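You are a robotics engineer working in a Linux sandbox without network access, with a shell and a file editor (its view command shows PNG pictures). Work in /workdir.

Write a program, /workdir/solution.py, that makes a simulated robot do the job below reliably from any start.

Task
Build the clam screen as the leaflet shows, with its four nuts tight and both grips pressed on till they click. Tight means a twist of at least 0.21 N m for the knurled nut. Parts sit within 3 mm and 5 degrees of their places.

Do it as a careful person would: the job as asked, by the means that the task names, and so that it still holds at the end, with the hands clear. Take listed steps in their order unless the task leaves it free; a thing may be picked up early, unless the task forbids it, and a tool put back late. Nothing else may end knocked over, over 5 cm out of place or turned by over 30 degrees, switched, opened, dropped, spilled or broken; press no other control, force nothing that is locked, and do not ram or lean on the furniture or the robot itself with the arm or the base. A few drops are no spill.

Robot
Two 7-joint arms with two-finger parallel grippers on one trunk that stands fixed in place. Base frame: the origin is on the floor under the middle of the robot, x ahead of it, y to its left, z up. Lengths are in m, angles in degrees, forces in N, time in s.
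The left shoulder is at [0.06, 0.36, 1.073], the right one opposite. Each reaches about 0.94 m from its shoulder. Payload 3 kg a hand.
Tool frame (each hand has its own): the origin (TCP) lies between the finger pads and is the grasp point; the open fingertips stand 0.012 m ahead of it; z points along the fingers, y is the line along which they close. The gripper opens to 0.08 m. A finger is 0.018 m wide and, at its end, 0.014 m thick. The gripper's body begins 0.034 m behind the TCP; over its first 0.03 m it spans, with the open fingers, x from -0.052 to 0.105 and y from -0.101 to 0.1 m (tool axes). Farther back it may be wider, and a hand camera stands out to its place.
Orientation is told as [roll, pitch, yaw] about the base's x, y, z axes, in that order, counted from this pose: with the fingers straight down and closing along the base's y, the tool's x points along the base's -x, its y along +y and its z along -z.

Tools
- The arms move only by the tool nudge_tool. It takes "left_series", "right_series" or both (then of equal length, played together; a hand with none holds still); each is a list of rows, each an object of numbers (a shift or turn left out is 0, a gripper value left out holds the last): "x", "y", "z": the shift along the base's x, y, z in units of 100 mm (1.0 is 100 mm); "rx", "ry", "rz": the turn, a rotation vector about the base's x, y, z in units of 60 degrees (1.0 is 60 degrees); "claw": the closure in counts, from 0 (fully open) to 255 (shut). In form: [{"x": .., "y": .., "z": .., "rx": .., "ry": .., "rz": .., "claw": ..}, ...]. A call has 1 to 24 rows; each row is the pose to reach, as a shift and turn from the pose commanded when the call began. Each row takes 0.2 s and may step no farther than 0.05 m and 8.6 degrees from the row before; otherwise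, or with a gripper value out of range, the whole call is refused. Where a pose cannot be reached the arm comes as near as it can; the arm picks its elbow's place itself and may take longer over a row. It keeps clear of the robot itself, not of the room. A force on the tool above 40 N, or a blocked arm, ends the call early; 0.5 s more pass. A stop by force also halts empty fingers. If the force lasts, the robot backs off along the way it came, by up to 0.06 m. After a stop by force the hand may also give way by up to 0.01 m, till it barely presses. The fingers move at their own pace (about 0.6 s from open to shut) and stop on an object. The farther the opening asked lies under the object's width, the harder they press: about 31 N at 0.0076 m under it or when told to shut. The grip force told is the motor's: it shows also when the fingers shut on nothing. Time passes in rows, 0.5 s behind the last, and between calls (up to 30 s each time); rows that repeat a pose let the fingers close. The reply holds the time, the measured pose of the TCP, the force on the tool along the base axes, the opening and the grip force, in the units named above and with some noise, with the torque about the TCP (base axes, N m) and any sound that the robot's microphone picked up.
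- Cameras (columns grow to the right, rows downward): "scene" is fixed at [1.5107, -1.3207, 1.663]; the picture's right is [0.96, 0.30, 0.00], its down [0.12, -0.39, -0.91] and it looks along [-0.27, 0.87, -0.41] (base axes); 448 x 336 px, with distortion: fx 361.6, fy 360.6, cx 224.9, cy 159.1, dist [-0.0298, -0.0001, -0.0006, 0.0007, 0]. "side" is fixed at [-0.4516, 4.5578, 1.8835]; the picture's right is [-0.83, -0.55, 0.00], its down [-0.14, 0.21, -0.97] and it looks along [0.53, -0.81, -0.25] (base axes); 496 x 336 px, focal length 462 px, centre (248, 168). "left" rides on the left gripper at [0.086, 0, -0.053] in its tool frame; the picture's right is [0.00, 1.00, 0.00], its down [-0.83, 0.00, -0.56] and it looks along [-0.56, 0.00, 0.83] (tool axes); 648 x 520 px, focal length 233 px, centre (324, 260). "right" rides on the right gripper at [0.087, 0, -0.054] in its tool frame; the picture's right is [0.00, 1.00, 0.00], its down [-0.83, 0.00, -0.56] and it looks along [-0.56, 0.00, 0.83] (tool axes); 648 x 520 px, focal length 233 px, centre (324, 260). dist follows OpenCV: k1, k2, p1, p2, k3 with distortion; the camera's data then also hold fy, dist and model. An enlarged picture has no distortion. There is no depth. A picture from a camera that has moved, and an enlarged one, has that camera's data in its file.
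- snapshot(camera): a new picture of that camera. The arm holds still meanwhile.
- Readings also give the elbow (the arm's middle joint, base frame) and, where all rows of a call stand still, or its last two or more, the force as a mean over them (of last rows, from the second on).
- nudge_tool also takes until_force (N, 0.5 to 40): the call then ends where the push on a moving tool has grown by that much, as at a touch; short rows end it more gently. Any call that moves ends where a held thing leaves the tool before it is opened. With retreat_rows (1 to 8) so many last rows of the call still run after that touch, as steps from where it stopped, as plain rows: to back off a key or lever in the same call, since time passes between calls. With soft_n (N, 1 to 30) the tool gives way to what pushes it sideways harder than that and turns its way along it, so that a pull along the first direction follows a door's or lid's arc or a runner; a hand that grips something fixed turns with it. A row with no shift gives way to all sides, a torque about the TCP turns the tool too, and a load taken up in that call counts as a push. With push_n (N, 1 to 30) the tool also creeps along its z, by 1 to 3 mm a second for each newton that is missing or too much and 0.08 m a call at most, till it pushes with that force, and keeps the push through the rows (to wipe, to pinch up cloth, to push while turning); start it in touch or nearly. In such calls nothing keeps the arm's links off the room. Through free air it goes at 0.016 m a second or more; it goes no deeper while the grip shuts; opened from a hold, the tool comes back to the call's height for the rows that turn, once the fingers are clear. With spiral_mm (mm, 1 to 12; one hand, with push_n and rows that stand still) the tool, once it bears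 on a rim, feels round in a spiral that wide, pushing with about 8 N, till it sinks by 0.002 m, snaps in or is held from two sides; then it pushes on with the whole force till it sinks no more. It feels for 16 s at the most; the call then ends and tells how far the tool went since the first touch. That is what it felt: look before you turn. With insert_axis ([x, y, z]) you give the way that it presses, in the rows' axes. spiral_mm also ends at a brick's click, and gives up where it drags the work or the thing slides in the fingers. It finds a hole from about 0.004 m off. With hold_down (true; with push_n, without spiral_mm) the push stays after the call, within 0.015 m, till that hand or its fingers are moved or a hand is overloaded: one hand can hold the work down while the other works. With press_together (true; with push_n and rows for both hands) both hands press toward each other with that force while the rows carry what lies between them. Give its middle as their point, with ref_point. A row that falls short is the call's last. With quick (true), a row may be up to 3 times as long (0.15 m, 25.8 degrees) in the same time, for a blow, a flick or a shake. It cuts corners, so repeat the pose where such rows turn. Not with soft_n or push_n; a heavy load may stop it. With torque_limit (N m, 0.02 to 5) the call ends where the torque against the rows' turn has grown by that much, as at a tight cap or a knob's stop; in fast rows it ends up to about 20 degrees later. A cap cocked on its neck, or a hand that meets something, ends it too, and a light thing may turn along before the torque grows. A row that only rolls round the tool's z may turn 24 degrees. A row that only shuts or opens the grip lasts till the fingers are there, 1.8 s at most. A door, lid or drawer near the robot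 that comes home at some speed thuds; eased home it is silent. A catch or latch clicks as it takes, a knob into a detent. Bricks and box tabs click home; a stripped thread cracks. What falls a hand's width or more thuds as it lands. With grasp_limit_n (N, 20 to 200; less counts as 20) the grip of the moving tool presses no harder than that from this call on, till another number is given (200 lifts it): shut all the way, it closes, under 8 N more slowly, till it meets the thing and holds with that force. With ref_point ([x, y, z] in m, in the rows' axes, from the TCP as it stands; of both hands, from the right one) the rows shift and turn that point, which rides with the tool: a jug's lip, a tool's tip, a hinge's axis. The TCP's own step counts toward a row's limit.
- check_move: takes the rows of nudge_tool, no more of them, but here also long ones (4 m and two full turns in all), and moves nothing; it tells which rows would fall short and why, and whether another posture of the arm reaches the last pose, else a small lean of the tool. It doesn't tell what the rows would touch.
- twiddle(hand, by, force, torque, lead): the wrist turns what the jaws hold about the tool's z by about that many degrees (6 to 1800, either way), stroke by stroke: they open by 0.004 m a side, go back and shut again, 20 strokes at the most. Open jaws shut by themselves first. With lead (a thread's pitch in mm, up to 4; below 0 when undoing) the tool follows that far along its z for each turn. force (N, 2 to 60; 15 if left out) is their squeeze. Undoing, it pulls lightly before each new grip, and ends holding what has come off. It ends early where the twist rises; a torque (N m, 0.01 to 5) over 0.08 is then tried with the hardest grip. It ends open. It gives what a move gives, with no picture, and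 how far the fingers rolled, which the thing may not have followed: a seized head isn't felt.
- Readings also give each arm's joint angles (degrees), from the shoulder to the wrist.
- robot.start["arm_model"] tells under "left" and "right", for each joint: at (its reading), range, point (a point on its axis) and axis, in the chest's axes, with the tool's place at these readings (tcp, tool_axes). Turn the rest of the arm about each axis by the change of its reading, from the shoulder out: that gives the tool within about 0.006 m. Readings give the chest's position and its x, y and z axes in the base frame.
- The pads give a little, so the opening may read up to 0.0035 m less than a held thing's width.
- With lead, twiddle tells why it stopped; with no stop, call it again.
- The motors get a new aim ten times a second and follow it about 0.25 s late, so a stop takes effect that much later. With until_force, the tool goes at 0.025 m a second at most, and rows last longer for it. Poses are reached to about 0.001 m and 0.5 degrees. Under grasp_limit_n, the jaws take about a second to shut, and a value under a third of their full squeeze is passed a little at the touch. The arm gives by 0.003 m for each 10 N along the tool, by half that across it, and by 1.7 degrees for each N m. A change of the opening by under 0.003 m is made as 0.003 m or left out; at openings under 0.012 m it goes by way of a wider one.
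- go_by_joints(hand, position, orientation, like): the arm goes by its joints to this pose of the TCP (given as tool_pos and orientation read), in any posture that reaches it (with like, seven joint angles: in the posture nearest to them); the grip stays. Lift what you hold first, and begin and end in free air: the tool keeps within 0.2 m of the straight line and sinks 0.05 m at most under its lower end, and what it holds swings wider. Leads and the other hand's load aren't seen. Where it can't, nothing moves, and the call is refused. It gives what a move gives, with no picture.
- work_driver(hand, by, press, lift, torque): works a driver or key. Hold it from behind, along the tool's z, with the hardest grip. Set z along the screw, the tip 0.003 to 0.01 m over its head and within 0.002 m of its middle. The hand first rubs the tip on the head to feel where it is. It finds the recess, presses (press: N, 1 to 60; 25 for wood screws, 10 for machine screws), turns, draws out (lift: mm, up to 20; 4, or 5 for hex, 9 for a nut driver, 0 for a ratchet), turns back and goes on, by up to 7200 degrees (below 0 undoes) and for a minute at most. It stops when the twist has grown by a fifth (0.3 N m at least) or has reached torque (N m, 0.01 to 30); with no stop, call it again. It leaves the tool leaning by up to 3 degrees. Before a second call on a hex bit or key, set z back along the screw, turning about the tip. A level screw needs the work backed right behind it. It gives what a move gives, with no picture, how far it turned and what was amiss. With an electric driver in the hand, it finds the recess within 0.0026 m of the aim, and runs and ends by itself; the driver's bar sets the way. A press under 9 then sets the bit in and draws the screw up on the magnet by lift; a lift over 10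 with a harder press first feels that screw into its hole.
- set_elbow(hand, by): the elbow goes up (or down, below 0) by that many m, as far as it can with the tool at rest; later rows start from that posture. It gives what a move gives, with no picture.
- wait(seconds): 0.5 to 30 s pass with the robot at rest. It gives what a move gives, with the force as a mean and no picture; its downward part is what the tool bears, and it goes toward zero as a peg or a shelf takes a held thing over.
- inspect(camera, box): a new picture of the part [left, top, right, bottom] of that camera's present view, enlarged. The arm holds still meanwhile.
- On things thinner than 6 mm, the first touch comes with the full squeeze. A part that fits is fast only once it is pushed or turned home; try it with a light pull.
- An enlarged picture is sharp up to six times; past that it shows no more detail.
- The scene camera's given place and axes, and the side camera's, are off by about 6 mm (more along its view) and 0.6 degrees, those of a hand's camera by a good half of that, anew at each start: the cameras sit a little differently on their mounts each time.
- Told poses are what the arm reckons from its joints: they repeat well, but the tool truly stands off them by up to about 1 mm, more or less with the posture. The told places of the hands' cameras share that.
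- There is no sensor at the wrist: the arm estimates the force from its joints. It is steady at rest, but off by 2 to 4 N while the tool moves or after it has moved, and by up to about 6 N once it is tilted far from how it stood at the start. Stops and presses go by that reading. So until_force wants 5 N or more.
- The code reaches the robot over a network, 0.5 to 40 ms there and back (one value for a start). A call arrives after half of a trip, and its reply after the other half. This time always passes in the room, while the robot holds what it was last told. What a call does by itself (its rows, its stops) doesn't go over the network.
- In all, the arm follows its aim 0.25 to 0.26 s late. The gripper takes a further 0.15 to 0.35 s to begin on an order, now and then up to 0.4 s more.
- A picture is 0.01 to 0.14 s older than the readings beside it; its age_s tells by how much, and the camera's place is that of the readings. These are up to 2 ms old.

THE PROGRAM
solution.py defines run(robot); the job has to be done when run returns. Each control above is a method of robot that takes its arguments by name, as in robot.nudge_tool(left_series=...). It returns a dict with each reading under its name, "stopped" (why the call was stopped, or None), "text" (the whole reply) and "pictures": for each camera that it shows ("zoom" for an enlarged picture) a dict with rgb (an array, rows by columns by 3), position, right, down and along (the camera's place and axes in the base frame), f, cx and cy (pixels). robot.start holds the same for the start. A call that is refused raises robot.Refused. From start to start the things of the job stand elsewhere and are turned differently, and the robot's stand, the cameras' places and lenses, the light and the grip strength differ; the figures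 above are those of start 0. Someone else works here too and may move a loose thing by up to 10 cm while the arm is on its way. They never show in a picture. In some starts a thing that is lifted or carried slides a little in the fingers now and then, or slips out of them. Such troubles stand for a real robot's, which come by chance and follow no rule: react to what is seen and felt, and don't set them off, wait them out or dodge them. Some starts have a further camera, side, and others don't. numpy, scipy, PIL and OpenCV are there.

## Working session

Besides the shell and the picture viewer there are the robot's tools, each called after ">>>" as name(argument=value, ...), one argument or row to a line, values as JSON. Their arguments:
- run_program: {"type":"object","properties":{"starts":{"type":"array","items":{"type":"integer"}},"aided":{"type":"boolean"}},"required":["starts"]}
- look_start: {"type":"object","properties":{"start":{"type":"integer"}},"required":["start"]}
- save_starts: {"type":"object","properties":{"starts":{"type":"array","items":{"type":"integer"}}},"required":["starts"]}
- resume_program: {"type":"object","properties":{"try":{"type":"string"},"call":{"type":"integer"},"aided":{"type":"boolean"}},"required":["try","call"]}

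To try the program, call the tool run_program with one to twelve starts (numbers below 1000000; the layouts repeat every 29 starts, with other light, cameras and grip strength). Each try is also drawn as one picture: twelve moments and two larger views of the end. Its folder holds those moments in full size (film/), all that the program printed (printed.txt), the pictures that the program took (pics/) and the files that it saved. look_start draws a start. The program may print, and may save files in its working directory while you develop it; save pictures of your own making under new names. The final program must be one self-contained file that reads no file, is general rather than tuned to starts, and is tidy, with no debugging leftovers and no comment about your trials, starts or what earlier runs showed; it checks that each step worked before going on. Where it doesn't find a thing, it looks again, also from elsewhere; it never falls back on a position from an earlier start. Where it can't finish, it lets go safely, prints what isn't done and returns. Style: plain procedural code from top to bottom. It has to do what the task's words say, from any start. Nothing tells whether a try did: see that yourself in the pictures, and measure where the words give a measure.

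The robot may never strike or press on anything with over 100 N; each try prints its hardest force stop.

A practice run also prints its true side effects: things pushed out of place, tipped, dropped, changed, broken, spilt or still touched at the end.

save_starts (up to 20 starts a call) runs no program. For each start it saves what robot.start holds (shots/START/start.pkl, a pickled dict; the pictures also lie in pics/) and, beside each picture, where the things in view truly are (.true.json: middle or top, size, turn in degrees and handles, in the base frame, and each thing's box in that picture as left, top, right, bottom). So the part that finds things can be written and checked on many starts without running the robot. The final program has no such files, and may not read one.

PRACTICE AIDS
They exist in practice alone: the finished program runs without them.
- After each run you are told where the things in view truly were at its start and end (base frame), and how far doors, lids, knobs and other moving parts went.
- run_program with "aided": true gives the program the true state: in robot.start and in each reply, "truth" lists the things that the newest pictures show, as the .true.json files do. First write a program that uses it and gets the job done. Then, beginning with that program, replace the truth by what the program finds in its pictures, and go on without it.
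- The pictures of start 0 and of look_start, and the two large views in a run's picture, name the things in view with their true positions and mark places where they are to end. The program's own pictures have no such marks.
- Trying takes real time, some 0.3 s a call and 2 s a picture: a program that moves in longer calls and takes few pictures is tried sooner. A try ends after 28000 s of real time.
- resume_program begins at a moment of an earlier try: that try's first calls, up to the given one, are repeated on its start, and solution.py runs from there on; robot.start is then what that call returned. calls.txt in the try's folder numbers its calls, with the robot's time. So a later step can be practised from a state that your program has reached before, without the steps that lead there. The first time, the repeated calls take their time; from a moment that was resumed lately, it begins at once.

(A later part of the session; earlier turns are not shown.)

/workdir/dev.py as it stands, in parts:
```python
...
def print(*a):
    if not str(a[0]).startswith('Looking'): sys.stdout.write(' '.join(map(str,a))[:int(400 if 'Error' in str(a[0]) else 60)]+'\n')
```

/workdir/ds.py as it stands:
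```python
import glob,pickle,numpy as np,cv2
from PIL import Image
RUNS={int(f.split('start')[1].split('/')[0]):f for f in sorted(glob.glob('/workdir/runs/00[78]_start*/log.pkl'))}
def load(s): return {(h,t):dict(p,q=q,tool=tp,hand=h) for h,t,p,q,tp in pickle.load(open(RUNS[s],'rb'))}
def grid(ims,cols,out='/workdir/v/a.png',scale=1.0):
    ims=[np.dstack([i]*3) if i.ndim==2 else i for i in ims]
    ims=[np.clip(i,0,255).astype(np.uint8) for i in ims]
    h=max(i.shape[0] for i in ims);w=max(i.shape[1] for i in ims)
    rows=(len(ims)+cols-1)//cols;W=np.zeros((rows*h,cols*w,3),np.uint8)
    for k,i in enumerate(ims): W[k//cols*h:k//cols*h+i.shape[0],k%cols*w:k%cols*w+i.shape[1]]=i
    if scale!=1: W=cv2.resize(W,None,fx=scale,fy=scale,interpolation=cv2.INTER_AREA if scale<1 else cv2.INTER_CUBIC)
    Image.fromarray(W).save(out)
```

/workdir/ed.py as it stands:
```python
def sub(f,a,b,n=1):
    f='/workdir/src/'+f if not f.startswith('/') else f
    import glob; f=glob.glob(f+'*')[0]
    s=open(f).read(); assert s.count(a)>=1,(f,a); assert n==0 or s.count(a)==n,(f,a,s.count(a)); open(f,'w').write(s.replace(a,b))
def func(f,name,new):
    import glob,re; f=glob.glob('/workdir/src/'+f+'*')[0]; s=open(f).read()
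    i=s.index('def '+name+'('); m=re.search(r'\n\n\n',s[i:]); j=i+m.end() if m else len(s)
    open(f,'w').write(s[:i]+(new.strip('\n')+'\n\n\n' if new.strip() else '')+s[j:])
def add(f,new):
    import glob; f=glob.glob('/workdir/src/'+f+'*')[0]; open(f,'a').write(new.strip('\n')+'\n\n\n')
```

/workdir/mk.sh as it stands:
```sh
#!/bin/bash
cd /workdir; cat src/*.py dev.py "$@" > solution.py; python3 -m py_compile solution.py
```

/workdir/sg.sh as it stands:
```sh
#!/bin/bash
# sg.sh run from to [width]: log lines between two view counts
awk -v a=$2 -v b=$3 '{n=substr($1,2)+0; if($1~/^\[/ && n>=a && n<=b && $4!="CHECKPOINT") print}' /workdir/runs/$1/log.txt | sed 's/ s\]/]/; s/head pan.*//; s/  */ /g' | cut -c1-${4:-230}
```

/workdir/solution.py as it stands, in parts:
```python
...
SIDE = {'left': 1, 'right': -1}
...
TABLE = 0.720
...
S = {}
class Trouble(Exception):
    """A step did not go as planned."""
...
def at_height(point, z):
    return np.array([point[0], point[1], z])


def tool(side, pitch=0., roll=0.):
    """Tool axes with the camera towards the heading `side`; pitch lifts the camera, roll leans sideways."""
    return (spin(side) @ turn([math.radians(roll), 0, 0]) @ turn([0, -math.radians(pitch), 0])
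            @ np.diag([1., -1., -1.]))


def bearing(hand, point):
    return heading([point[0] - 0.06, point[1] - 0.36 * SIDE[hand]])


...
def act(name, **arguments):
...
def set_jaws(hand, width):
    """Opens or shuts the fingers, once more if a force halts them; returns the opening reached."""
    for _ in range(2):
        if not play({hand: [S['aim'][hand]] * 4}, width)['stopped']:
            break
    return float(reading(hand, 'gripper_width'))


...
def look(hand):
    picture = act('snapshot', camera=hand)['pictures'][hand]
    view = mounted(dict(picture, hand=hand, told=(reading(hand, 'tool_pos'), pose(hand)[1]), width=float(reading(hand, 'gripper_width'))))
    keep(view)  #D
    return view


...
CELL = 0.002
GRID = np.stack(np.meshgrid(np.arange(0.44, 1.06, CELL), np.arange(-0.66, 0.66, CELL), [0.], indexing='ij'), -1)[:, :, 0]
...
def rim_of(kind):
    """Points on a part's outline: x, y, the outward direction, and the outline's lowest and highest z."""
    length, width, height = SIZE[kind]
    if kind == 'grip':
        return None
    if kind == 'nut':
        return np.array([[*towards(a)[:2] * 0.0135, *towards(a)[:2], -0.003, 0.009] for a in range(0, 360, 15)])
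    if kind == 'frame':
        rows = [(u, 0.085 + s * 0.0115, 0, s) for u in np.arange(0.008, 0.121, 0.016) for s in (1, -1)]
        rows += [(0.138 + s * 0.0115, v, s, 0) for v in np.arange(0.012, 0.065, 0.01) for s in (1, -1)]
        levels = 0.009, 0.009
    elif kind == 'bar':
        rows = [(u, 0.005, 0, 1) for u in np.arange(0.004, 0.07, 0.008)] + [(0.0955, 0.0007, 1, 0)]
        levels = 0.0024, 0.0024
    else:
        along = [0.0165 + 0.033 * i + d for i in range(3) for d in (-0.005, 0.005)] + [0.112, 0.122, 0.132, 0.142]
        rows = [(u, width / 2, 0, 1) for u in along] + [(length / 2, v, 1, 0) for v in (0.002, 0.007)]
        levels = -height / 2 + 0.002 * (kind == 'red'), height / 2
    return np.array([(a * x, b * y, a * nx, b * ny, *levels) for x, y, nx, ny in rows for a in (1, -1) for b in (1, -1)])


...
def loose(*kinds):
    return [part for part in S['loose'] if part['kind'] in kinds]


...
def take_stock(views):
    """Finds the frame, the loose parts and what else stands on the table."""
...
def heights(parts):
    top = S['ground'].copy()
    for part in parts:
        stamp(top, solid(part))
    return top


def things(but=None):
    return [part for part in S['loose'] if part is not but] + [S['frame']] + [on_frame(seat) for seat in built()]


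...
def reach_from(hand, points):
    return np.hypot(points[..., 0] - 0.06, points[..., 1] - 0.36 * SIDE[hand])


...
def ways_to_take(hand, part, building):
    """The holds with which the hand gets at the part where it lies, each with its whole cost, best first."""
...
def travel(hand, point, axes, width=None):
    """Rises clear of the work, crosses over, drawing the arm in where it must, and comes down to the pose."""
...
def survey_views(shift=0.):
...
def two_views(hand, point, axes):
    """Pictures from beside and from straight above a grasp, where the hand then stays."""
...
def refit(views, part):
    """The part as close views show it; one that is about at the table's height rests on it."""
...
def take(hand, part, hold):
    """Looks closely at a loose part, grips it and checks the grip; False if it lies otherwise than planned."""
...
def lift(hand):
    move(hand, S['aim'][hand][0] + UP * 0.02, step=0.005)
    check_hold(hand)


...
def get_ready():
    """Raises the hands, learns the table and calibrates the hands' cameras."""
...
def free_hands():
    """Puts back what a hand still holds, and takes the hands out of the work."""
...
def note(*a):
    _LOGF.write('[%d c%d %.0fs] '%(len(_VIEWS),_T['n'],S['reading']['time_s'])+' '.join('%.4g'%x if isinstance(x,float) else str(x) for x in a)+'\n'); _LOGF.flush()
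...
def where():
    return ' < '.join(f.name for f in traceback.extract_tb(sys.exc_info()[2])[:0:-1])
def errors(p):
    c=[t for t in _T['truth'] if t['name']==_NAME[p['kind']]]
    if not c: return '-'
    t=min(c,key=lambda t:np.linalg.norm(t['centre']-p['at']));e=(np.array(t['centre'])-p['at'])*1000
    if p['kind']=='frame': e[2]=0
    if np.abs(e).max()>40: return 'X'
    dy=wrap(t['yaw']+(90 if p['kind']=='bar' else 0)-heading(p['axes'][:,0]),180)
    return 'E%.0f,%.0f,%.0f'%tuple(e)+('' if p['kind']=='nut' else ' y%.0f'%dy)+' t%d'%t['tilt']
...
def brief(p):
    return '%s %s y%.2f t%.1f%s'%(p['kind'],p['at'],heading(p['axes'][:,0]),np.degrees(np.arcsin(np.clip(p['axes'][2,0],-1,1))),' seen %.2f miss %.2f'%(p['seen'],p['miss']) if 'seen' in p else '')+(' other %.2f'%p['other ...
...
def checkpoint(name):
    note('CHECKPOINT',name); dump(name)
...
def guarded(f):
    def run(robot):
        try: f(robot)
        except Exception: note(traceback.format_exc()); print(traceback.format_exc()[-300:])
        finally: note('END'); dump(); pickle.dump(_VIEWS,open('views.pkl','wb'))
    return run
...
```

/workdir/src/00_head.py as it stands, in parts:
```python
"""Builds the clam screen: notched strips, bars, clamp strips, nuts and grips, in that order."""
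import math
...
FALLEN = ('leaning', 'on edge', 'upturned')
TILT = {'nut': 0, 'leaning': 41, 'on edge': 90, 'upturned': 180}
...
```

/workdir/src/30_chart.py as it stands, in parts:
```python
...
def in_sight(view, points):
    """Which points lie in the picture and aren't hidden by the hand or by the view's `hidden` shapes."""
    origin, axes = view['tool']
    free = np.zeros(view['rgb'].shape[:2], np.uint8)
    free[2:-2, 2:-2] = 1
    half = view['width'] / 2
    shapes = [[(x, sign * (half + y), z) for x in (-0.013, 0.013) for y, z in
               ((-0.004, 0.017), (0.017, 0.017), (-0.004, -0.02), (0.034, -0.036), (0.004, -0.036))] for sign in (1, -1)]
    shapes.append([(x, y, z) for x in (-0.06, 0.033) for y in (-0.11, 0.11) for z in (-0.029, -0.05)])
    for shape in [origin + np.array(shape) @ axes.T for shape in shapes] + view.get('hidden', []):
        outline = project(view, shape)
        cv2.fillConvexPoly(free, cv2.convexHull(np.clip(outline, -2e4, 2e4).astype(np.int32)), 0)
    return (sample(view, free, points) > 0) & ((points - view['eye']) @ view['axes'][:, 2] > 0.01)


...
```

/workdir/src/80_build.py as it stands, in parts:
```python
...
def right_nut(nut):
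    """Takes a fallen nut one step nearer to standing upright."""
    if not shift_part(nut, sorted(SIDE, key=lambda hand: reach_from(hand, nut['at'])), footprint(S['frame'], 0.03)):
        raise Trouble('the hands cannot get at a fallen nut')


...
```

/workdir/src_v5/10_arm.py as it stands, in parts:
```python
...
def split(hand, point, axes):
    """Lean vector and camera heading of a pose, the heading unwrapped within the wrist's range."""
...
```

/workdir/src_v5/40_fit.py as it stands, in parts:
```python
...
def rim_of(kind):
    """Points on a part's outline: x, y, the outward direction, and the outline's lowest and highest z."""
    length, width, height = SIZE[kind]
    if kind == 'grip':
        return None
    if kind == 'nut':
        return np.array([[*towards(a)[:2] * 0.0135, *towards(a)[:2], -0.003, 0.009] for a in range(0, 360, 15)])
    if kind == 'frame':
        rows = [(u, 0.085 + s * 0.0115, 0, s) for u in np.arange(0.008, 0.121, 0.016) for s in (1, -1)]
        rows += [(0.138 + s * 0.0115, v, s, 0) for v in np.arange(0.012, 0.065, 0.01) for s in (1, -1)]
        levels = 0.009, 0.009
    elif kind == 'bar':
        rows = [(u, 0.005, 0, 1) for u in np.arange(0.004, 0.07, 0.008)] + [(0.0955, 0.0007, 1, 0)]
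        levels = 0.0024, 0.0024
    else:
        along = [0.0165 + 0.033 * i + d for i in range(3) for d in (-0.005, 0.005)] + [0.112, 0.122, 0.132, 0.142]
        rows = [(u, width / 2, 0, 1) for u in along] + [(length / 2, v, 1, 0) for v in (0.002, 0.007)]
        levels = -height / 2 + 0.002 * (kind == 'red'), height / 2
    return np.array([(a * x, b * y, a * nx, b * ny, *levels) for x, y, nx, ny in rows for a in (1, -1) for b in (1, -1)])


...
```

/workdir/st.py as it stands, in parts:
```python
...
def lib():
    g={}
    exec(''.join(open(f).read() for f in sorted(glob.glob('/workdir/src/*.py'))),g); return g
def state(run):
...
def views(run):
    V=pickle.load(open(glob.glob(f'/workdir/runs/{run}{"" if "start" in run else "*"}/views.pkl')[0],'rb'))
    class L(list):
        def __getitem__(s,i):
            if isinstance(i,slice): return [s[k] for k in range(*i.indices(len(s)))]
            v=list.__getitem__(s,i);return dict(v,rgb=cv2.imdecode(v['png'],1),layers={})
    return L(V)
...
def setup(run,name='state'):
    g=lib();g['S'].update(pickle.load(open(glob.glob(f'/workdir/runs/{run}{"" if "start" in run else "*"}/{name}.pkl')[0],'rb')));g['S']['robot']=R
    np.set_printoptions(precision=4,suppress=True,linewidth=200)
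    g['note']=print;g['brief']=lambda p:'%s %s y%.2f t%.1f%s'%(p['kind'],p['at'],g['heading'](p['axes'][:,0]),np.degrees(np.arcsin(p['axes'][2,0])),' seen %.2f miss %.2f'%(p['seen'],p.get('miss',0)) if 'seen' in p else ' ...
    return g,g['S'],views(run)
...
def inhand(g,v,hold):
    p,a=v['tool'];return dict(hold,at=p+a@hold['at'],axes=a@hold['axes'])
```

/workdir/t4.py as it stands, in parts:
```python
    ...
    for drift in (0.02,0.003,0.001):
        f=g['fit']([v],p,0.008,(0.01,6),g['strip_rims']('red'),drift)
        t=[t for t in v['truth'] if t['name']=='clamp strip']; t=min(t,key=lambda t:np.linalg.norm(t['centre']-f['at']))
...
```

View /workdir/v/a.png

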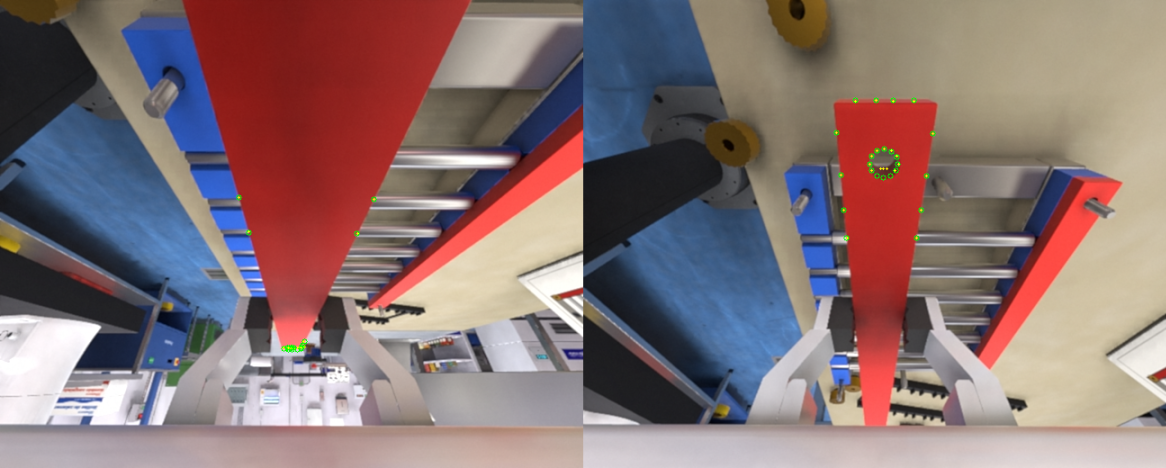

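```bash
cd /workdir && cat > t5.py <<'EOF'
from st import *
import st,sys,re
from multiprocessing import Pool
src=''.join(open(f).read() for f in sorted(glob.glob('/workdir/src/*.py')))
dense=lambda s:s.replace("for d in (-0.005, 0.005)] + [0.112, 0.122, 0.132, 0.142]","for d in (-0.008, -0.004, 0, 0.004, 0.008)] + list(np.arange(0.108, 0.145, 0.005))")
tight=lambda s:s.replace("((-0.004, 0.017), (0.017, 0.017), (-0.004, -0.02),","((-0.001, 0.017), (0.017, 0.017), (-0.001, -0.02),")
variants={'old':src,'dense':dense(src),'dense+tight':tight(dense(src))}
assert len(set(variants.values()))==3
def one(run):
    _,S0,V=setup(run,'state'); out=[]
    raw=[list.__getitem__(V,i) for i in range(len(V))]
    for name,s in variants.items():
        g={};exec(s,g);g['S'].update(S0)
        for i in range(1,len(V)):
            h=raw[i]['held']
            if h and h['kind'] in('red','blue') and not raw[i-1]['held']:
                for k in (i,i+1):
                    v=V[k]
                    if not v['held']: break
                    p=inhand(g,v,h); f=g['fit']([v],p,0.008,(0.01,6),g['strip_rims'](h['kind']),0.003)
                    T=[t for t in v['truth'] if t['name']=={'red':'clamp strip','blue':'notched strip'}[h['kind']]]
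                    if not T: continue
                    t=min(T,key=lambda t:np.linalg.norm(t['centre']-f['at']))
                    e=(np.array(t['centre'])-f['at'])@f['axes']*1000
                    out.append((name,h['kind'],run,k,*e,g['wrap'](t['yaw']-g['heading'](f['axes'][:,0]),180),np.degrees(f['doubt'][4]),f['seen'],t['tilt']))
                    h=dict(h,at=(f['at']-v['tool'][0])@v['tool'][1],axes=v['tool'][1].T@f['axes'])
    return out
runs=[r.split('/')[1] for r in glob.glob('runs/025*')+glob.glob('runs/022*')]
R_=sum(Pool(4).map(one,runs),[])
for name in variants:
    for kind in('blue','red'):
        a=np.array([r[4:] for r in R_ if r[0]==name and r[1]==kind])
        print(name,kind,len(a),'mean',a[:,:4].mean(0).round(2),'sd',a[:,:4].std(0).round(2),'max',np.abs(a[:,:4]).max(0).round(1),'doubt',a[:,4].mean().round(2),'seen min',a[:,5].min().round(2))
for r in R_:
    if r[0]=='dense+tight' and (abs(r[6])>2.2 or abs(r[5])>1.6 or abs(r[4])>2): print(r[1:4],np.round(r[4:],1))
EOF
nproc; time python3 t5.py
```

```text
2
old blue 92 mean [0.03 0.04 0.37 0.09] sd [0.63 0.53 0.98 0.31] max [4.1 1.4 5.3 0.8] doubt 1.52 seen min 0.32
old red 96 mean [-0.11  0.12  0.27  0.1 ] sd [0.5  0.45 1.24 0.3 ] max [1.2 1.3 4.2 0.9] doubt 1.22 seen min 0.5
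dense blue 92 mean [0.02 0.04 0.81 0.09] sd [0.63 0.54 0.71 0.32] max [4.2 1.4 2.5 0.7] doubt 1.21 seen min 0.36
dense red 96 mean [-0.13  0.13  0.29  0.09] sd [0.53 0.44 1.06 0.29] max [1.6 1.2 3.8 0.8] doubt 0.92 seen min 0.6
dense+tight blue 92 mean [0.03 0.05 0.77 0.09] sd [0.63 0.54 0.74 0.32] max [4.1 1.4 2.5 0.7] doubt 1.17 seen min 0.37
dense+tight red 96 mean [-0.17  0.11  0.31  0.08] sd [0.67 0.45 1.07 0.28] max [4.  1.2 3.8 0.6] doubt 0.92 seen min 0.6
('red', '025_start15', 81) [-2.3 -0.1  1.3  0.2  0.1  0.7  3. ]
('red', '025_start15', 82) [-4.  -1.   1.6  0.3  0.1  0.7  3. ]
('red', '025_start15', 93) [-0.2  0.2 -3.7  0.1  1.1  0.9  3. ]
('red', '025_start15', 94) [-0.   0.  -2.5  0.2  1.1  0.9  3. ]
('red', '025_start16', 90) [ 0.5 -0.6  2.4  0.3  1.8  0.6  0. ]
('red', '022_start4', 82) [-0.3 -0.9 -2.8 -0.5  1.2  0.9  4. ]
('blue', '022_start3', 33) [ 4.1 -0.2  0.3  0.6  0.2  0.8  0. ]
('red', '022_start13', 94) [-0.9 -0.9 -2.8 -0.2  2.1  1.   1. ]
('red', '022_start13', 95) [-0.7  0.1 -3.8 -0.1  2.1  1.   1. ]
('blue', '022_start10', 34) [-0.1  1.3  2.5  0.5  0.9  1.   0. ]
real	0m10.434s
user	0m18.499s
sys	0m1.555s
```

```bash
cd /workdir && python3 - <<'EOF'
from ed import *
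sub('40',"along = [0.0165 + 0.033 * i + d for i in range(3) for d in (-0.005, 0.005)] + [0.112, 0.122, 0.132, 0.142]",
"along = [0.0165 + 0.033 * i + 0.004 * k for i in range(3) for k in range(-2, 3)] + list(np.arange(0.108, 0.145, 0.005))")
EOF
cat > e6.py <<'EOF'
def _exp(robot):
    global work
    work=lambda:None
    _run(robot)
    get_ready()
    rng=np.random.default_rng(int(abs(S['frame']['at'][0])*1e5))
    used=np.zeros(GRID.shape[:2],bool)
    n=0
    for nut in list(loose('nut')):
        ways=[(h,hand) for hand in SIDE for h in ways_to_take(hand,nut,True)[:1]]
        if not ways or n>=3: continue
        hold,hand=min(ways,key=lambda w:w[0]['cost'])
        try:
            if not take(hand,nut,hold): continue
            lift(hand); n+=1
            top=heights(things()); gap=ndimage.distance_transform_edt(~((top>TABLE+.001)|used))*CELL
            sc=np.minimum(np.minimum(gap*1.5,S['top']),0.12)-3*np.maximum(reach_from(hand,GRID)-0.74,0)
            spot=GRID[np.unravel_index(sc.argmax(),sc.shape)]; used|=np.linalg.norm(GRID-spot,axis=-1)<0.02
            travel(hand,at_height(spot,rng.uniform(0.77,0.83)),tool(bearing(hand,spot)+rng.uniform(0,60)*SIDE[hand],rng.uniform(35,48)))
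            set_jaws(hand,0.06); S['hold'][hand]=None; act('wait',seconds=2); look(hand)
            note('DROPPED',[(t['centre'],t['tilt']) for t in _T['truth'] if t['name']=='knurled nut'])
        except Trouble as t:
            note('TROUBLE',t,where()); free_hands()
    for k in range(6):
        try:
            free_hands(); take_stock(survey_views((0,-0.03,-0.055,0.03)[k%4]))
            note('LOOSE',[brief(p) for p in loose(*TILT)]); checkpoint('stock%d'%k)
            for i in range(10):
                if not loose(*FALLEN): break
                right_nut(loose(*FALLEN)[0])
            else: raise Trouble('idle')
            for nut in loose('nut'):
                hand=min(SIDE,key=lambda h:reach_from(h,nut['at']))
                if reach_from(hand,nut['at'])<0.8:
                    nut.update(refit(two_views(hand,nut['at'],tool(bearing(hand,nut['at'])+90*SIDE[hand])),nut)); note('final',brief(nut),errors(nut))
            if not loose(*FALLEN): break
        except (Trouble,S['robot'].Refused) as t:
            note('TROUBLE',t,where())
    free_hands()
    print('done',len(loose('nut')),len(loose(*FALLEN)))
_run=run
run=guarded(_exp)
EOF
./mk.sh e6.py && python3 -c "import ast;ast.parse(open('solution.py').read())"
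```

```text
(no output)
```

>>> run_program(
  starts=[24,25,26,27],
  aided=true,
)

```text
start 24: the program ran to its end; ended at 414 s after 219 calls; force stops 0; side effects: none; picture: runs/026_start24/film.png
truly, at the start (base frame, m): screen frame middle [0.779, -0.139, 0.749], turned -88.0 degrees; notched strip middle [0.771, 0.11, 0.74], turned 4.0 degrees; clamp strip middle [0.768, 0.164, 0.736], turned 4.0 degrees; notched strip middle [0.764, 0.218, 0.74], turned 4.0 degrees; clamp strip middle [0.779, 0.342, 0.732], turned 150.0 degrees; screen bar middle [0.614, -0.412, 0.738], turned 1.0 degrees; screen bar middle [0.657, -0.412, 0.738], turned 1.0 degrees; screen bar middle [0.7, -0.411, 0.738], turned 1.0 degrees; screen bar middle [0.743, -0.41, 0.738], turned 1.0 degrees; screen bar middle [0.786, -0.409, 0.738], turned 1.0 degrees; screen bar middle [0.829, -0.408, 0.738], turned 1.0 degrees; screen bar middle [0.873, -0.408, 0.738], turned -179.0 degrees; hand grip middle [0.557, -0.179, 0.732], turned -20.0 degrees; hand grip middle [0.599, -0.036, 0.732], turned 176.0 degrees; knurled nut middle [0.636, -0.107, 0.729], turned 41.0 degrees; knurled nut middle [0.56, 0.118, 0.729], turned -140.0 degrees
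truly, at the end (base frame, m): screen frame middle [0.779, -0.139, 0.749], turned -88.0 degrees; notched strip middle [0.771, 0.11, 0.74], turned 4.0 degrees; clamp strip middle [0.768, 0.164, 0.736], turned 4.0 degrees; notched strip middle [0.764, 0.218, 0.74], turned 4.0 degrees; clamp strip middle [0.784, 0.351, 0.732], turned 144.0 degrees; screen bar middle [0.614, -0.412, 0.738], turned 1.0 degrees; screen bar middle [0.657, -0.412, 0.738], turned 1.0 degrees; screen bar middle [0.7, -0.411, 0.738], turned 1.0 degrees; screen bar middle [0.743, -0.41, 0.738], turned 1.0 degrees; screen bar middle [0.786, -0.409, 0.738], turned 1.0 degrees; screen bar middle [0.829, -0.408, 0.738], turned 1.0 degrees; screen bar middle [0.873, -0.408, 0.738], turned -179.0 degrees; hand grip middle [0.557, -0.179, 0.732], turned -20.0 degrees; hand grip middle [0.599, -0.036, 0.732], turned 176.0 degrees; knurled nut middle [0.769, -0.594, 0.729], turned 154.0 degrees; knurled nut middle [0.655, 0.415, 0.734], turned 16.0 degrees
done 3 0

start 25: the program ran to its end; ended at 523 s after 269 calls; force stops 0; side effects: none; picture: runs/026_start25/film.png
truly, at the start (base frame, m): screen frame middle [0.809, -0.054, 0.749], turned -75.0 degrees; notched strip middle [0.778, 0.192, 0.738], turned 3.0 degrees; clamp strip middle [0.806, 0.411, 0.724], turned 174.0 degrees; notched strip middle [0.688, 0.271, 0.74], turned -179.0 degrees; clamp strip middle [0.713, 0.321, 0.736], turned -4.0 degrees; screen bar middle [0.577, -0.417, 0.738], turned 6.0 degrees; screen bar middle [0.62, -0.413, 0.738], turned 6.0 degrees; screen bar middle [0.663, -0.408, 0.738], turned 6.0 degrees; screen bar middle [0.706, -0.404, 0.738], turned 6.0 degrees; screen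 bar middle [0.748, -0.399, 0.738], turned 6.0 degrees; screen bar middle [0.791, -0.395, 0.738], turned 6.0 degrees; screen bar middle [0.835, -0.39, 0.738], turned -174.0 degrees; hand grip middle [0.583, -0.212, 0.732], turned -163.0 degrees; hand grip middle [0.622, -0.021, 0.732], turned -129.0 degrees; knurled nut middle [0.63, 0.045, 0.729], turned -100.0 degrees; knurled nut middle [0.552, -0.08, 0.729], turned -140.0 degrees
truly, at the end (base frame, m): screen frame middle [0.809, -0.054, 0.749], turned -75.0 degrees; notched strip middle [0.778, 0.192, 0.738], turned 3.0 degrees; clamp strip middle [0.806, 0.411, 0.724], turned 174.0 degrees; notched strip middle [0.688, 0.271, 0.74], turned -179.0 degrees; clamp strip middle [0.713, 0.321, 0.736], turned -4.0 degrees; screen bar middle [0.577, -0.417, 0.738], turned 6.0 degrees; screen bar middle [0.62, -0.413, 0.738], turned 6.0 degrees; screen bar middle [0.663, -0.408, 0.738], turned 6.0 degrees; screen bar middle [0.706, -0.404, 0.738], turned 6.0 degrees; screen bar middle [0.748, -0.399, 0.738], turned 6.0 degrees; screen bar middle [0.791, -0.395, 0.738], turned 6.0 degrees; screen bar middle [0.835, -0.39, 0.738], turned -174.0 degrees; hand grip middle [0.583, -0.212, 0.732], turned -163.0 degrees; hand grip middle [0.622, -0.021, 0.732], turned -129.0 degrees; knurled nut middle [0.801, 0.123, 0.729], turned -8.0 degrees; knurled nut middle [0.552, -0.08, 0.729], turned -140.0 degrees
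done 3 1

start 26: the program ran to its end; ended at 392 s after 170 calls; force stops 0; side effects: none; picture: runs/026_start26/film.png
truly, at the start (base frame, m): screen frame middle [0.787, -0.111, 0.749], turned -83.0 degrees; notched strip middle [0.746, 0.174, 0.74], turned -18.0 degrees; clamp strip middle [0.763, 0.225, 0.736], turned -18.0 degrees; notched strip middle [0.779, 0.277, 0.74], turned -18.0 degrees; clamp strip middle [0.796, 0.328, 0.736], turned -18.0 degrees; screen bar middle [0.626, -0.426, 0.738], turned -8.0 degrees; screen bar middle [0.668, -0.432, 0.738], turned -8.0 degrees; screen bar middle [0.711, -0.437, 0.738], turned -8.0 degrees; screen bar middle [0.753, -0.443, 0.738], turned -8.0 degrees; screen bar middle [0.796, -0.449, 0.738], turned -8.0 degrees; screen bar middle [0.839, -0.454, 0.738], turned -8.0 degrees; screen bar middle [0.883, -0.46, 0.738], turned 172.0 degrees; hand grip middle [0.628, -0.034, 0.732], turned 105.0 degrees; hand grip middle [0.607, -0.172, 0.732], turned 179.0 degrees; knurled nut middle [0.621, -0.107, 0.729], turned -51.0 degrees; knurled nut middle [0.569, 0.139, 0.729], turned 2.0 degrees
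truly, at the end (base frame, m): 
done 2 2

start 27: the program ran to its end; ended at 369 s after 191 calls; force stops 0; side effects: none; picture: runs/026_start27/film.png
truly, at the start (base frame, m): screen frame middle [0.805, -0.067, 0.749], turned 84.0 degrees; notched strip middle [0.774, 0.156, 0.74], turned 10.0 degrees; clamp strip middle [0.764, 0.21, 0.736], turned 10.0 degrees; notched strip middle [0.797, 0.263, 0.736], turned -168.0 degrees; clamp strip middle [0.719, 0.378, 0.731], turned -24.0 degrees; screen bar middle [0.663, -0.444, 0.738], turned -2.0 degrees; screen bar middle [0.706, -0.445, 0.738], turned -2.0 degrees; screen bar middle [0.749, -0.447, 0.738], turned -2.0 degrees; screen bar middle [0.792, -0.448, 0.738], turned -2.0 degrees; screen bar middle [0.835, -0.449, 0.738], turned -2.0 degrees; screen bar middle [0.878, -0.45, 0.738], turned -2.0 degrees; screen bar middle [0.922, -0.452, 0.738], turned 178.0 degrees; hand grip middle [0.571, 0.001, 0.732], turned 44.0 degrees; hand grip middle [0.64, -0.053, 0.732], turned -24.0 degrees; knurled nut middle [0.619, -0.188, 0.729], turned 62.0 degrees; knurled nut middle [0.634, -0.111, 0.729], turned -90.0 degrees
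truly, at the end (base frame, m): screen frame middle [0.805, -0.067, 0.749], turned 84.0 degrees; notched strip middle [0.774, 0.156, 0.74], turned 10.0 degrees; clamp strip middle [0.764, 0.21, 0.736], turned 10.0 degrees; notched strip middle [0.797, 0.263, 0.736], turned -168.0 degrees; clamp strip middle [0.719, 0.378, 0.731], turned -24.0 degrees; screen bar middle [0.663, -0.444, 0.738], turned -2.0 degrees; screen bar middle [0.706, -0.445, 0.738], turned -2.0 degrees; screen bar middle [0.749, -0.447, 0.738], turned -2.0 degrees; screen bar middle [0.792, -0.448, 0.738], turned -2.0 degrees; screen bar middle [0.835, -0.449, 0.738], turned -2.0 degrees; screen bar middle [0.878, -0.45, 0.738], turned -2.0 degrees; screen bar middle [0.922, -0.452, 0.738], turned 178.0 degrees; hand grip middle [0.571, 0.001, 0.732], turned 44.0 degrees; hand grip middle [0.64, -0.053, 0.732], turned -24.0 degrees; knurled nut middle [0.628, -0.296, 0.729], turned -160.0 degrees; knurled nut middle [0.783, -0.31, 0.729], turned 75.0 degrees
done 4 0
```

```bash
cd /workdir; for s in 24 25 26 27; do echo == $s; grep -E "DROPPED|TROUBLE|LOOSE|shift|final|!!|Error| take " runs/026_start$s/log.txt | sed 's/ s\]/]/; s/  */ /g; s/ miss [0-9.]*//g; s/hold \[.*//; s/ t-\?0.0//g' | awk '/LOOSE/{f=1} f||/DROPPED|TROUB/' | cut -c1-250; done
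```

```text
== 24
[20 c53 101s] DROPPED [([0.769, -0.594, 0.729], 0), ([0.56, 0.118, 0.729], 0)]
[23 c65 122s] DROPPED [([0.769, -0.594, 0.729], 0), ([0.56, 0.118, 0.729], 0)]
[26 c78 144s] DROPPED [([0.769, -0.594, 0.729], 0), ([0.655, 0.415, 0.734], 158)]
[30 c90 166s] LOOSE ['nut [ 0.7675 -0.5943 0.729 ] y0.00 seen 0.81', 'nut [0.655 0.4141 0.729 ] y0.00 seen 0.79', 'nut [ 0.5302 -0.4776 0.729 ] y-0.00 seen 0.75']
[32 c94 184s] final nut [ 0.7687 -0.5942 0.729 ] y0.00 seen 0.98 E0,0,0 t0
[34 c99 190s] final leaning [0.654 0.4151 0.7311] y80.00 seen 0.83 E1,-0,3 y-64 t158
[36 c104 196s] final nut [ 0.5307 -0.476 0.729 ] y-0.00 seen 0.88 X
[40 c117 218s] LOOSE ['nut [ 0.7672 -0.5945 0.729 ] y0.00 seen 0.82', 'nut [0.6548 0.4145 0.729 ] y0.00 seen 0.77', 'nut [ 0.5306 -0.4757 0.729 ] y-0.00 seen 0.73']
[42 c121 236s] final nut [ 0.7684 -0.5947 0.729 ] y-0.00 seen 1.00 E1,1,0 t0
[44 c127 244s] final leaning [0.6538 0.4155 0.7311] y80.00 seen 0.82 E1,-1,3 y-64 t158
[46 c132 249s] final nut [ 0.5308 -0.476 0.729 ] y-0.00 seen 0.88 X
[50 c145 272s] LOOSE ['nut [0.6548 0.4152 0.729 ] y-0.00 seen 0.79', 'nut [ 0.7681 -0.5929 0.729 ] y-0.00 seen 0.79', 'nut [ 0.5303 -0.476 0.729 ] y0.00 seen 0.73']
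[52 c150 290s] final leaning [0.6538 0.4162 0.7311] y56.00 seen 0.81 E1,-1,3 y-40 t158
[54 c156 298s] final nut [ 0.7688 -0.5945 0.729 ] y-0.00 seen 1.00 E0,1,-0 t0
[56 c160 302s] final nut [ 0.5311 -0.476 0.729 ] y-0.00 seen 0.88 X
[60 c173 324s] LOOSE ['nut [ 0.7676 -0.5945 0.729 ] y0.00 seen 0.80', 'nut [0.6558 0.414 0.729 ] y0.00 seen 0.79', 'nut [ 0.5315 -0.4764 0.729 ] y-0.00 seen 0.68']
[62 c177 341s] final nut [ 0.7684 -0.5947 0.729 ] y-0.00 seen 1.00 E1,1,-0 t0
[64 c182 348s] final leaning [0.6538 0.415 0.7311] y80.00 seen 0.82 E1,-0,3 y-64 t158
[66 c187 354s] final nut [ 0.5308 -0.4759 0.729 ] y-0.00 seen 0.85 X
[70 c201 378s] LOOSE ['nut [ 0.7673 -0.5948 0.729 ] y0.00 seen 0.80', 'nut [0.6551 0.4147 0.729 ] y-0.00 seen 0.80', 'nut [ 0.5309 -0.4756 0.729 ] y0.00 seen 0.70']
[72 c205 395s] final nut [ 0.7685 -0.5946 0.729 ] y-0.00 seen 1.00 E0,1,-0 t0
[74 c210 402s] final nut [0.6552 0.4166 0.729 ] y-0.00 seen 0.00 E-0,-2,5 t158
[76 c215 407s] final nut [ 0.531 -0.4756 0.729 ] y0.00 seen 0.88 X
== 25
[20 c52 104s] DROPPED [([0.63, 0.045, 0.729], 0), ([0.552, -0.08, 0.729], 0)]
[23 c64 124s] DROPPED [([0.63, 0.045, 0.729], 0), ([0.552, -0.08, 0.729], 0)]
[26 c78 150s] DROPPED [([0.801, 0.123, 0.729], 180), ([0.552, -0.08, 0.729], 0)]
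[30 c90 173s] LOOSE ['upturned [ 0.6952 -0.111 0.729 ] y0.00 seen 0.81', 'nut [ 0.6956 -0.2392 0.729 ] y0.00 seen 0.79', 'nut [ 0.5528 -0.0787 0.729 ] y-0.00 seen 0.71', 'nut [0.8005 0.1229 0.729 ] y0.00 seen 0.67']
[30 c90 173s] shift right 7.368 upturned [ 0.632 -0.11 0.7351] y113.61 t78.0 on edge
[32 c95 194s] take right upturned [ 0.6952 -0.111 0.729 ] y0.00 seen 0.81 -> upturned [ 0.6972 -0.11 0.729 ] y0.00 seen 0.96 X 
[32 c104 214s] shift right 13.15 on edge [ 0.654 -0.164 0.7335] y-116.74 on edge
[34 c108 220s] take right on edge [ 0.632 -0.11 0.7335] y113.61 -> on edge [ 0.628 -0.122 0.7455] y-62.39 seen 0.25 X 
[34 c108 220s] TROUBLE a nut is not where it was seen take < shift_part < right_nut
[38 c121 244s] LOOSE ['nut [ 0.6401 -0.133 0.729 ] y-0.00 seen 0.83', 'nut [ 0.6958 -0.2393 0.729 ] y0.00 seen 0.76', 'nut [ 0.5523 -0.0791 0.729 ] y-0.00 seen 0.73', 'nut [0.7996 0.1228 0.729 ] y-0.00 seen 0.68']
[40 c125 261s] final nut [ 0.64 -0.1329 0.729 ] y0.00 seen 1.00 X
[42 c129 264s] final nut [ 0.6957 -0.2389 0.729 ] y0.00 seen 1.00 X
[44 c133 268s] final nut [ 0.5522 -0.0792 0.729 ] y-0.00 seen 1.00 E-0,-1,0 t0
[46 c139 277s] final upturned [0.8006 0.1208 0.729 ] y-0.00 seen 0.91 E0,2,0 y-8 t180
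[50 c152 301s] LOOSE ['nut [ 0.6402 -0.133 0.729 ] y0.00 seen 0.80', 'nut [ 0.5526 -0.079 0.729 ] y-0.00 seen 0.76', 'nut [ 0.6957 -0.2391 0.729 ] y0.00 seen 0.74', 'nut [0.8008 0.1226 0.729 ] y-0.00 seen 0.72']
[52 c157 321s] final nut [ 0.64 -0.1327 0.729 ] y0.00 seen 1.00 X
[54 c161 324s] final nut [ 0.5521 -0.0789 0.729 ] y0.00 seen 0.98 E-0,-1,0 t0
[56 c165 328s] final nut [ 0.6957 -0.2388 0.729 ] y0.00 seen 1.00 X
[58 c170 335s] final upturned [0.8008 0.1206 0.729 ] y-0.00 seen 0.91 E0,2,0 y-8 t180
[62 c183 359s] LOOSE ['nut [ 0.6402 -0.1332 0.729 ] y-0.00 seen 0.84', 'nut [ 0.6956 -0.2392 0.729 ] y-0.00 seen 0.83', 'nut [ 0.5523 -0.0797 0.729 ] y-0.00 seen 0.72', 'nut [0.8007 0.123 0.729 ] y0.00 seen 0.69']
[64 c189 382s] final nut [ 0.6404 -0.1329 0.729 ] y0.00 seen 1.00 X
[66 c193 385s] final nut [ 0.6958 -0.239 0.729 ] y0.00 seen 1.00 X
[68 c197 389s] final nut [ 0.5523 -0.0791 0.729 ] y-0.00 seen 1.00 E-0,-1,0 t0
[70 c202 396s] final upturned [0.8007 0.121 0.729 ] y0.00 seen 0.92 E0,2,0 y-8 t180
[74 c216 422s] LOOSE ['nut [ 0.6403 -0.1327 0.729 ] y-0.00 seen 0.86', 'nut [ 0.6956 -0.2388 0.729 ] y0.00 seen 0.78', 'nut [ 0.5525 -0.0793 0.729 ] y-0.00 seen 0.73', 'nut [0.8008 0.1231 0.729 ] y0.00 seen 0.69']
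[76 c221 441s] final nut [ 0.6401 -0.1325 0.729 ] y0.00 seen 1.00 X
[78 c225 445s] final nut [ 0.6959 -0.2389 0.729 ] y0.00 seen 1.00 X
[80 c229 449s] final nut [ 0.5522 -0.0791 0.729 ] y0.00 seen 0.98 E-0,-1,0 t0
[82 c234 456s] final upturned [0.8008 0.1201 0.729 ] y0.00 seen 0.91 E0,3,0 y-8 t180
[86 c247 480s] LOOSE ['nut [ 0.6401 -0.1331 0.729 ] y-0.00 seen 0.83', 'nut [ 0.6957 -0.2393 0.729 ] y0.00 seen 0.76', 'nut [ 0.5522 -0.0793 0.729 ] y-0.00 seen 0.73', 'nut [0.8007 0.1228 0.729 ] y0.00 seen 0.68']
[88 c252 500s] final nut [ 0.64 -0.133 0.729] y0.00 seen 1.00 X
[90 c256 504s] final nut [ 0.6958 -0.2388 0.729 ] y0.00 seen 1.00 X
[92 c260 508s] final nut [ 0.552 -0.0789 0.729 ] y-0.00 seen 1.00 E-0,-1,0 t0
[94 c265 515s] final upturned [0.8007 0.1208 0.729 ] y0.00 seen 0.90 E0,2,0 y-8 t180
== 26
[21 c53 102s] DROPPED [([0.655, 0.091, 0.729], 0), ([0.569, 0.139, 0.729], 0)]
[24 c67 127s] DROPPED []
[26 c73 136s] TROUBLE a nut is not where it was seen take
[29 c91 170s] DROPPED []
[33 c105 196s] LOOSE ['nut [0.6552 0.0901 0.729 ] y-0.00 seen 0.86', 'nut [ 0.5544 -0.0747 0.729 ] y-0.00 seen 0.82', 'upturned [0.8409 0.4799 0.729 ] y-0.00 seen 0.78', 'upturned [0.8345 0.08 0.729 ] y-0.00 seen 0.75']
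[33 c105 196s] TROUBLE the hands cannot get at a fallen nut right_nut
[37 c117 231s] LOOSE ['nut [0.6549 0.0902 0.729 ] y-0.00 seen 0.85', 'nut [ 0.5541 -0.0742 0.729 ] y-0.00 seen 0.81', 'upturned [0.8407 0.4801 0.729 ] y-0.00 seen 0.80', 'upturned [0.8341 0.0801 0.729 ] y0.00 seen 0.76']
[37 c117 231s] TROUBLE the hands cannot get at a fallen nut right_nut
[41 c129 266s] LOOSE ['upturned [0.8411 0.4805 0.729 ] y0.00 seen 0.82', 'nut [ 0.554 -0.0743 0.729 ] y-0.00 seen 0.81', 'nut [0.6548 0.0898 0.729 ] y-0.00 seen 0.81', 'upturned [0.8339 0.0808 0.729 ] y-0.00 seen 0.78']
[41 c129 266s] TROUBLE the hands cannot get at a fallen nut right_nut
[45 c142 302s] LOOSE ['nut [0.6547 0.0906 0.729 ] y0.00 seen 0.87', 'nut [ 0.554 -0.0743 0.729 ] y-0.00 seen 0.82', 'upturned [0.8414 0.4795 0.729 ] y-0.00 seen 0.81', 'upturned [0.8338 0.0805 0.729 ] y0.00 seen 0.78']
[45 c142 302s] TROUBLE the hands cannot get at a fallen nut right_nut
[49 c155 338s] LOOSE ['nut [0.6551 0.0905 0.729 ] y0.00 seen 0.87', 'nut [ 0.5544 -0.0744 0.729 ] y-0.00 seen 0.82', 'upturned [0.8408 0.4798 0.729 ] y-0.00 seen 0.79', 'upturned [0.8344 0.0802 0.729 ] y-0.00 seen 0.78']
[49 c155 338s] TROUBLE the hands cannot get at a fallen nut right_nut
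[53 c167 373s] LOOSE ['nut [0.6546 0.0903 0.729 ] y-0.00 seen 0.85', 'upturned [0.8407 0.4802 0.729 ] y0.00 seen 0.82', 'nut [ 0.5538 -0.0742 0.729 ] y-0.00 seen 0.80', 'upturned [0.8345 0.0802 0.729 ] y0.00 seen 0.75']
[53 c167 373s] TROUBLE the hands cannot get at a fallen nut right_nut
== 27
[21 c54 102s] DROPPED [([0.783, -0.307, 0.729], 0), ([0.604, -0.312, 0.729], 0)]
[24 c66 121s] DROPPED [([0.665, -0.186, 0.729], 180), ([0.783, -0.307, 0.729], 0)]
[27 c78 141s] DROPPED [([0.783, -0.31, 0.729], 0), ([0.769, -0.234, 0.729], 180)]
[31 c91 166s] LOOSE ['upturned [ 0.6647 -0.1857 0.729 ] y-0.00 seen 0.90', 'nut [0.5796 0.0671 0.729 ] y-0.00 seen 0.82', 'nut [ 0.7822 -0.3094 0.729 ] y0.00 seen 0.81', 'upturned [ 0.7687 -0.2334 0.729 ] y0.00 seen 0.70']
[31 c91 166s] shift right 2.351 upturned [ 0.612 -0.236 0.7351] y-122.34 t78.0 on edge
[33 c96 188s] take right upturned [ 0.6647 -0.1857 0.729 ] y-0.00 seen 0.90 -> upturned [ 0.6657 -0.1857 0.729 ] y-0.00 seen 0.94 E-1,-0,0 y81 t180 
[33 c105 208s] shift right 13.42 upturned [ 0.722 -0.29 0.729] y141.04 upturned
[35 c109 212s] take right upturned [ 0.7687 -0.2334 0.729 ] y0.00 seen 0.70 -> upturned [ 0.7697 -0.2314 0.729 ] y0.00 seen 0.93 X 
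[35 c118 232s] shift right 1.995 on edge [ 0.628 -0.298 0.7302] y-83.77 t78.0 nut
[37 c122 239s] take right on edge [ 0.612 -0.236 0.7335] y-122.34 -> on edge [ 0.609 -0.227 0.7335] y-130.34 seen 0.92 E-2,-2,1 y-85 t90 
[37 c131 257s] shift right 3.038 upturned [ 0.632 -0.622 0.7351] y110.39 t78.0 on edge
[39 c136 265s] take right upturned [ 0.722 -0.29 0.729] y141.04 -> upturned [ 0.721 -0.289 0.729] y141.04 seen 0.90 X 
[39 c144 283s] shift right 2.148 on edge [ 0.606 -0.57 0.7302] y68.96 t78.0 nut
[41 c148 288s] take right on edge [ 0.632 -0.622 0.7335] y110.39 -> on edge [ 0.626 -0.625 0.7335] y-9.61 seen 0.90 E3,-2,1 y31 t90 
[41 c148 288s] shift right 2.362 on edge [ 0.61 -0.562 0.7302] y69.83 t78.0 nut
[43 c153 299s] take right on edge [ 0.626 -0.625 0.7335] y-9.61 seen 0.90 -> on edge [ 0.628 -0.627 0.7335] y110.39 seen 0.91 E1,-0,1 y-89 t90 
[43 c153 299s] shift right 2.147 on edge [ 0.61 -0.572 0.7302] y68.92 t78.0 nut
[45 c158 310s] take right on edge [ 0.628 -0.627 0.7335] y110.39 seen 0.91 -> on edge [ 0.63 -0.628 0.7335] y110.39 seen 0.86 E-1,1,1 y-89 t90 
[47 c174 346s] final nut [0.5794 0.0673 0.729 ] y-0.00 seen 1.00 X
[49 c179 353s] final nut [ 0.7829 -0.311 0.729 ] y0.00 seen 1.00 E0,1,0 t0
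[51 c183 358s] final nut [ 0.6283 -0.2966 0.729 ] y-83.77 seen 1.00 E-0,1,0 t0
[53 c187 362s] final nut [ 0.6089 -0.5742 0.729 ] y68.92 seen 1.00 X
```

```bash
cd /workdir && cat > t6.py <<'EOF'
from st import *
g=lib()
def crop(run,i,p,r=50,z=None):
    v=views(run)[i]; u=g['project'](v,np.array(p)); 
    im=cv2.getRectSubPix(v['rgb'],(2*r,2*r),(float(u[0]),float(u[1])))
    return cv2.resize(im,(200,200),interpolation=cv2.INTER_CUBIC)
ims=[crop('026_start25',i,(0.632,-0.11,0.733),70) for i in (32,33)]+[crop('026_start27',i,(0.628,-0.627,0.733)) for i in (39,40,41,42)]
ims+=[crop('026_start26',30,(0.841,0.48,0.73),60),crop('026_start26',29,(0.834,0.08,0.73),60)]
ims+=[crop('026_start24',i,(0.655,0.415,0.733),70) for i in (32,33)]
V=views('026_start26');ims+=[cv2.resize(V[i]['rgb'][:,64:584],(200,200),interpolation=cv2.INTER_AREA) for i in (24,25)]
grid(ims,6,scale=1)
import shutil;shutil.copy('v/a.png','v/b.png')
V=views('026_start24');grid([V[i]['rgb'][:400] for i in range(26,30)],2,scale=0.8)
print([(V[i]['hand'],V[i]['eye']) for i in range(26,30)])
EOF
python3 t6.py; ./sg.sh 026_start25 32 32 260; ./sg.sh 026_start26 25 26 260;  ./sg.sh 026_start27 41 45 200 | grep lie
```

```text
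[('left', array([ 6.84770968e-01, -1.04726539e-03,  1.11624145e+00])), ('left', array([0.68481919, 0.3403239 , 1.11614566])), ('right', array([6.78217140e-01, 1.45453149e-04, 1.11857148e+00])), ('right', array([ 0.67831656, -0.34013562,  1.11867129]))]
[32 c95 194s] lie {'nut': '0.956', 'leaning': '0.915', 'on edge': '0.906', 'upturned': '1.000'}
[32 c95 194s] take right upturned [ 0.6952 -0.111 0.729 ] y0.00 t-0.0 seen 0.81 miss 0.00 -> upturned [ 0.6972 -0.11 0.729 ] y0.00 t-0.0 seen 0.96 miss 0.00 X hold [0.0042 0. 0.0073] 0.042 2.184
[32 c98 201s] gripped r [ 0.6975 -0.1104 0.7371] off [ 0.3 -0.4 -0.3] F [-0.9, -1.3, 2.7] T [-0.06, 0.08, 0.05] w 0.027 42 
[32 c102 211s] set r [ 0.6351 -0.1177 0.7374] off [-0.2 -0.2 0.1] F [-3.5, -0.4, 0.9] T [-0.45, -0.44, -0.29] w 0.027 42.2 
[32 c104 214s] shift right 13.15 on edge [ 0.654 -0.164 0.7335] y-116.74 t0.0 on edge
[26 c73 136s] lie {'nut': '1.000', 'leaning': '0.964', 'on edge': '0.954', 'upturned': '0.923'}
[26 c73 136s] take right nut [ 0.5541 -0.0746 0.729 ] y-0.00 t-0.0 seen 0.81 miss 0.00 -> nut [ 0.554 -0.074 0.729] y0.00 t-0.0 seen 0.00 miss 0.26 - hold [0. 0. 0.0055] 0.042 1.733
[26 c73 136s] TROUBLE a nut is not where it was seen take
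[41 c148 288s] lie {'nut': '0.936', 'leaning': '0.990', 'on edge': '1.000', 'upturned': '0.812'}
[43 c153 299s] lie {'nut': '0.800', 'leaning': '0.823', 'on edge': '1.000', 'upturned': '0.735'}
[45 c158 310s] lie {'nut': '0.917', 'leaning': '0.986', 'on edge': '1.000', 'upturned': '0.822'}
```

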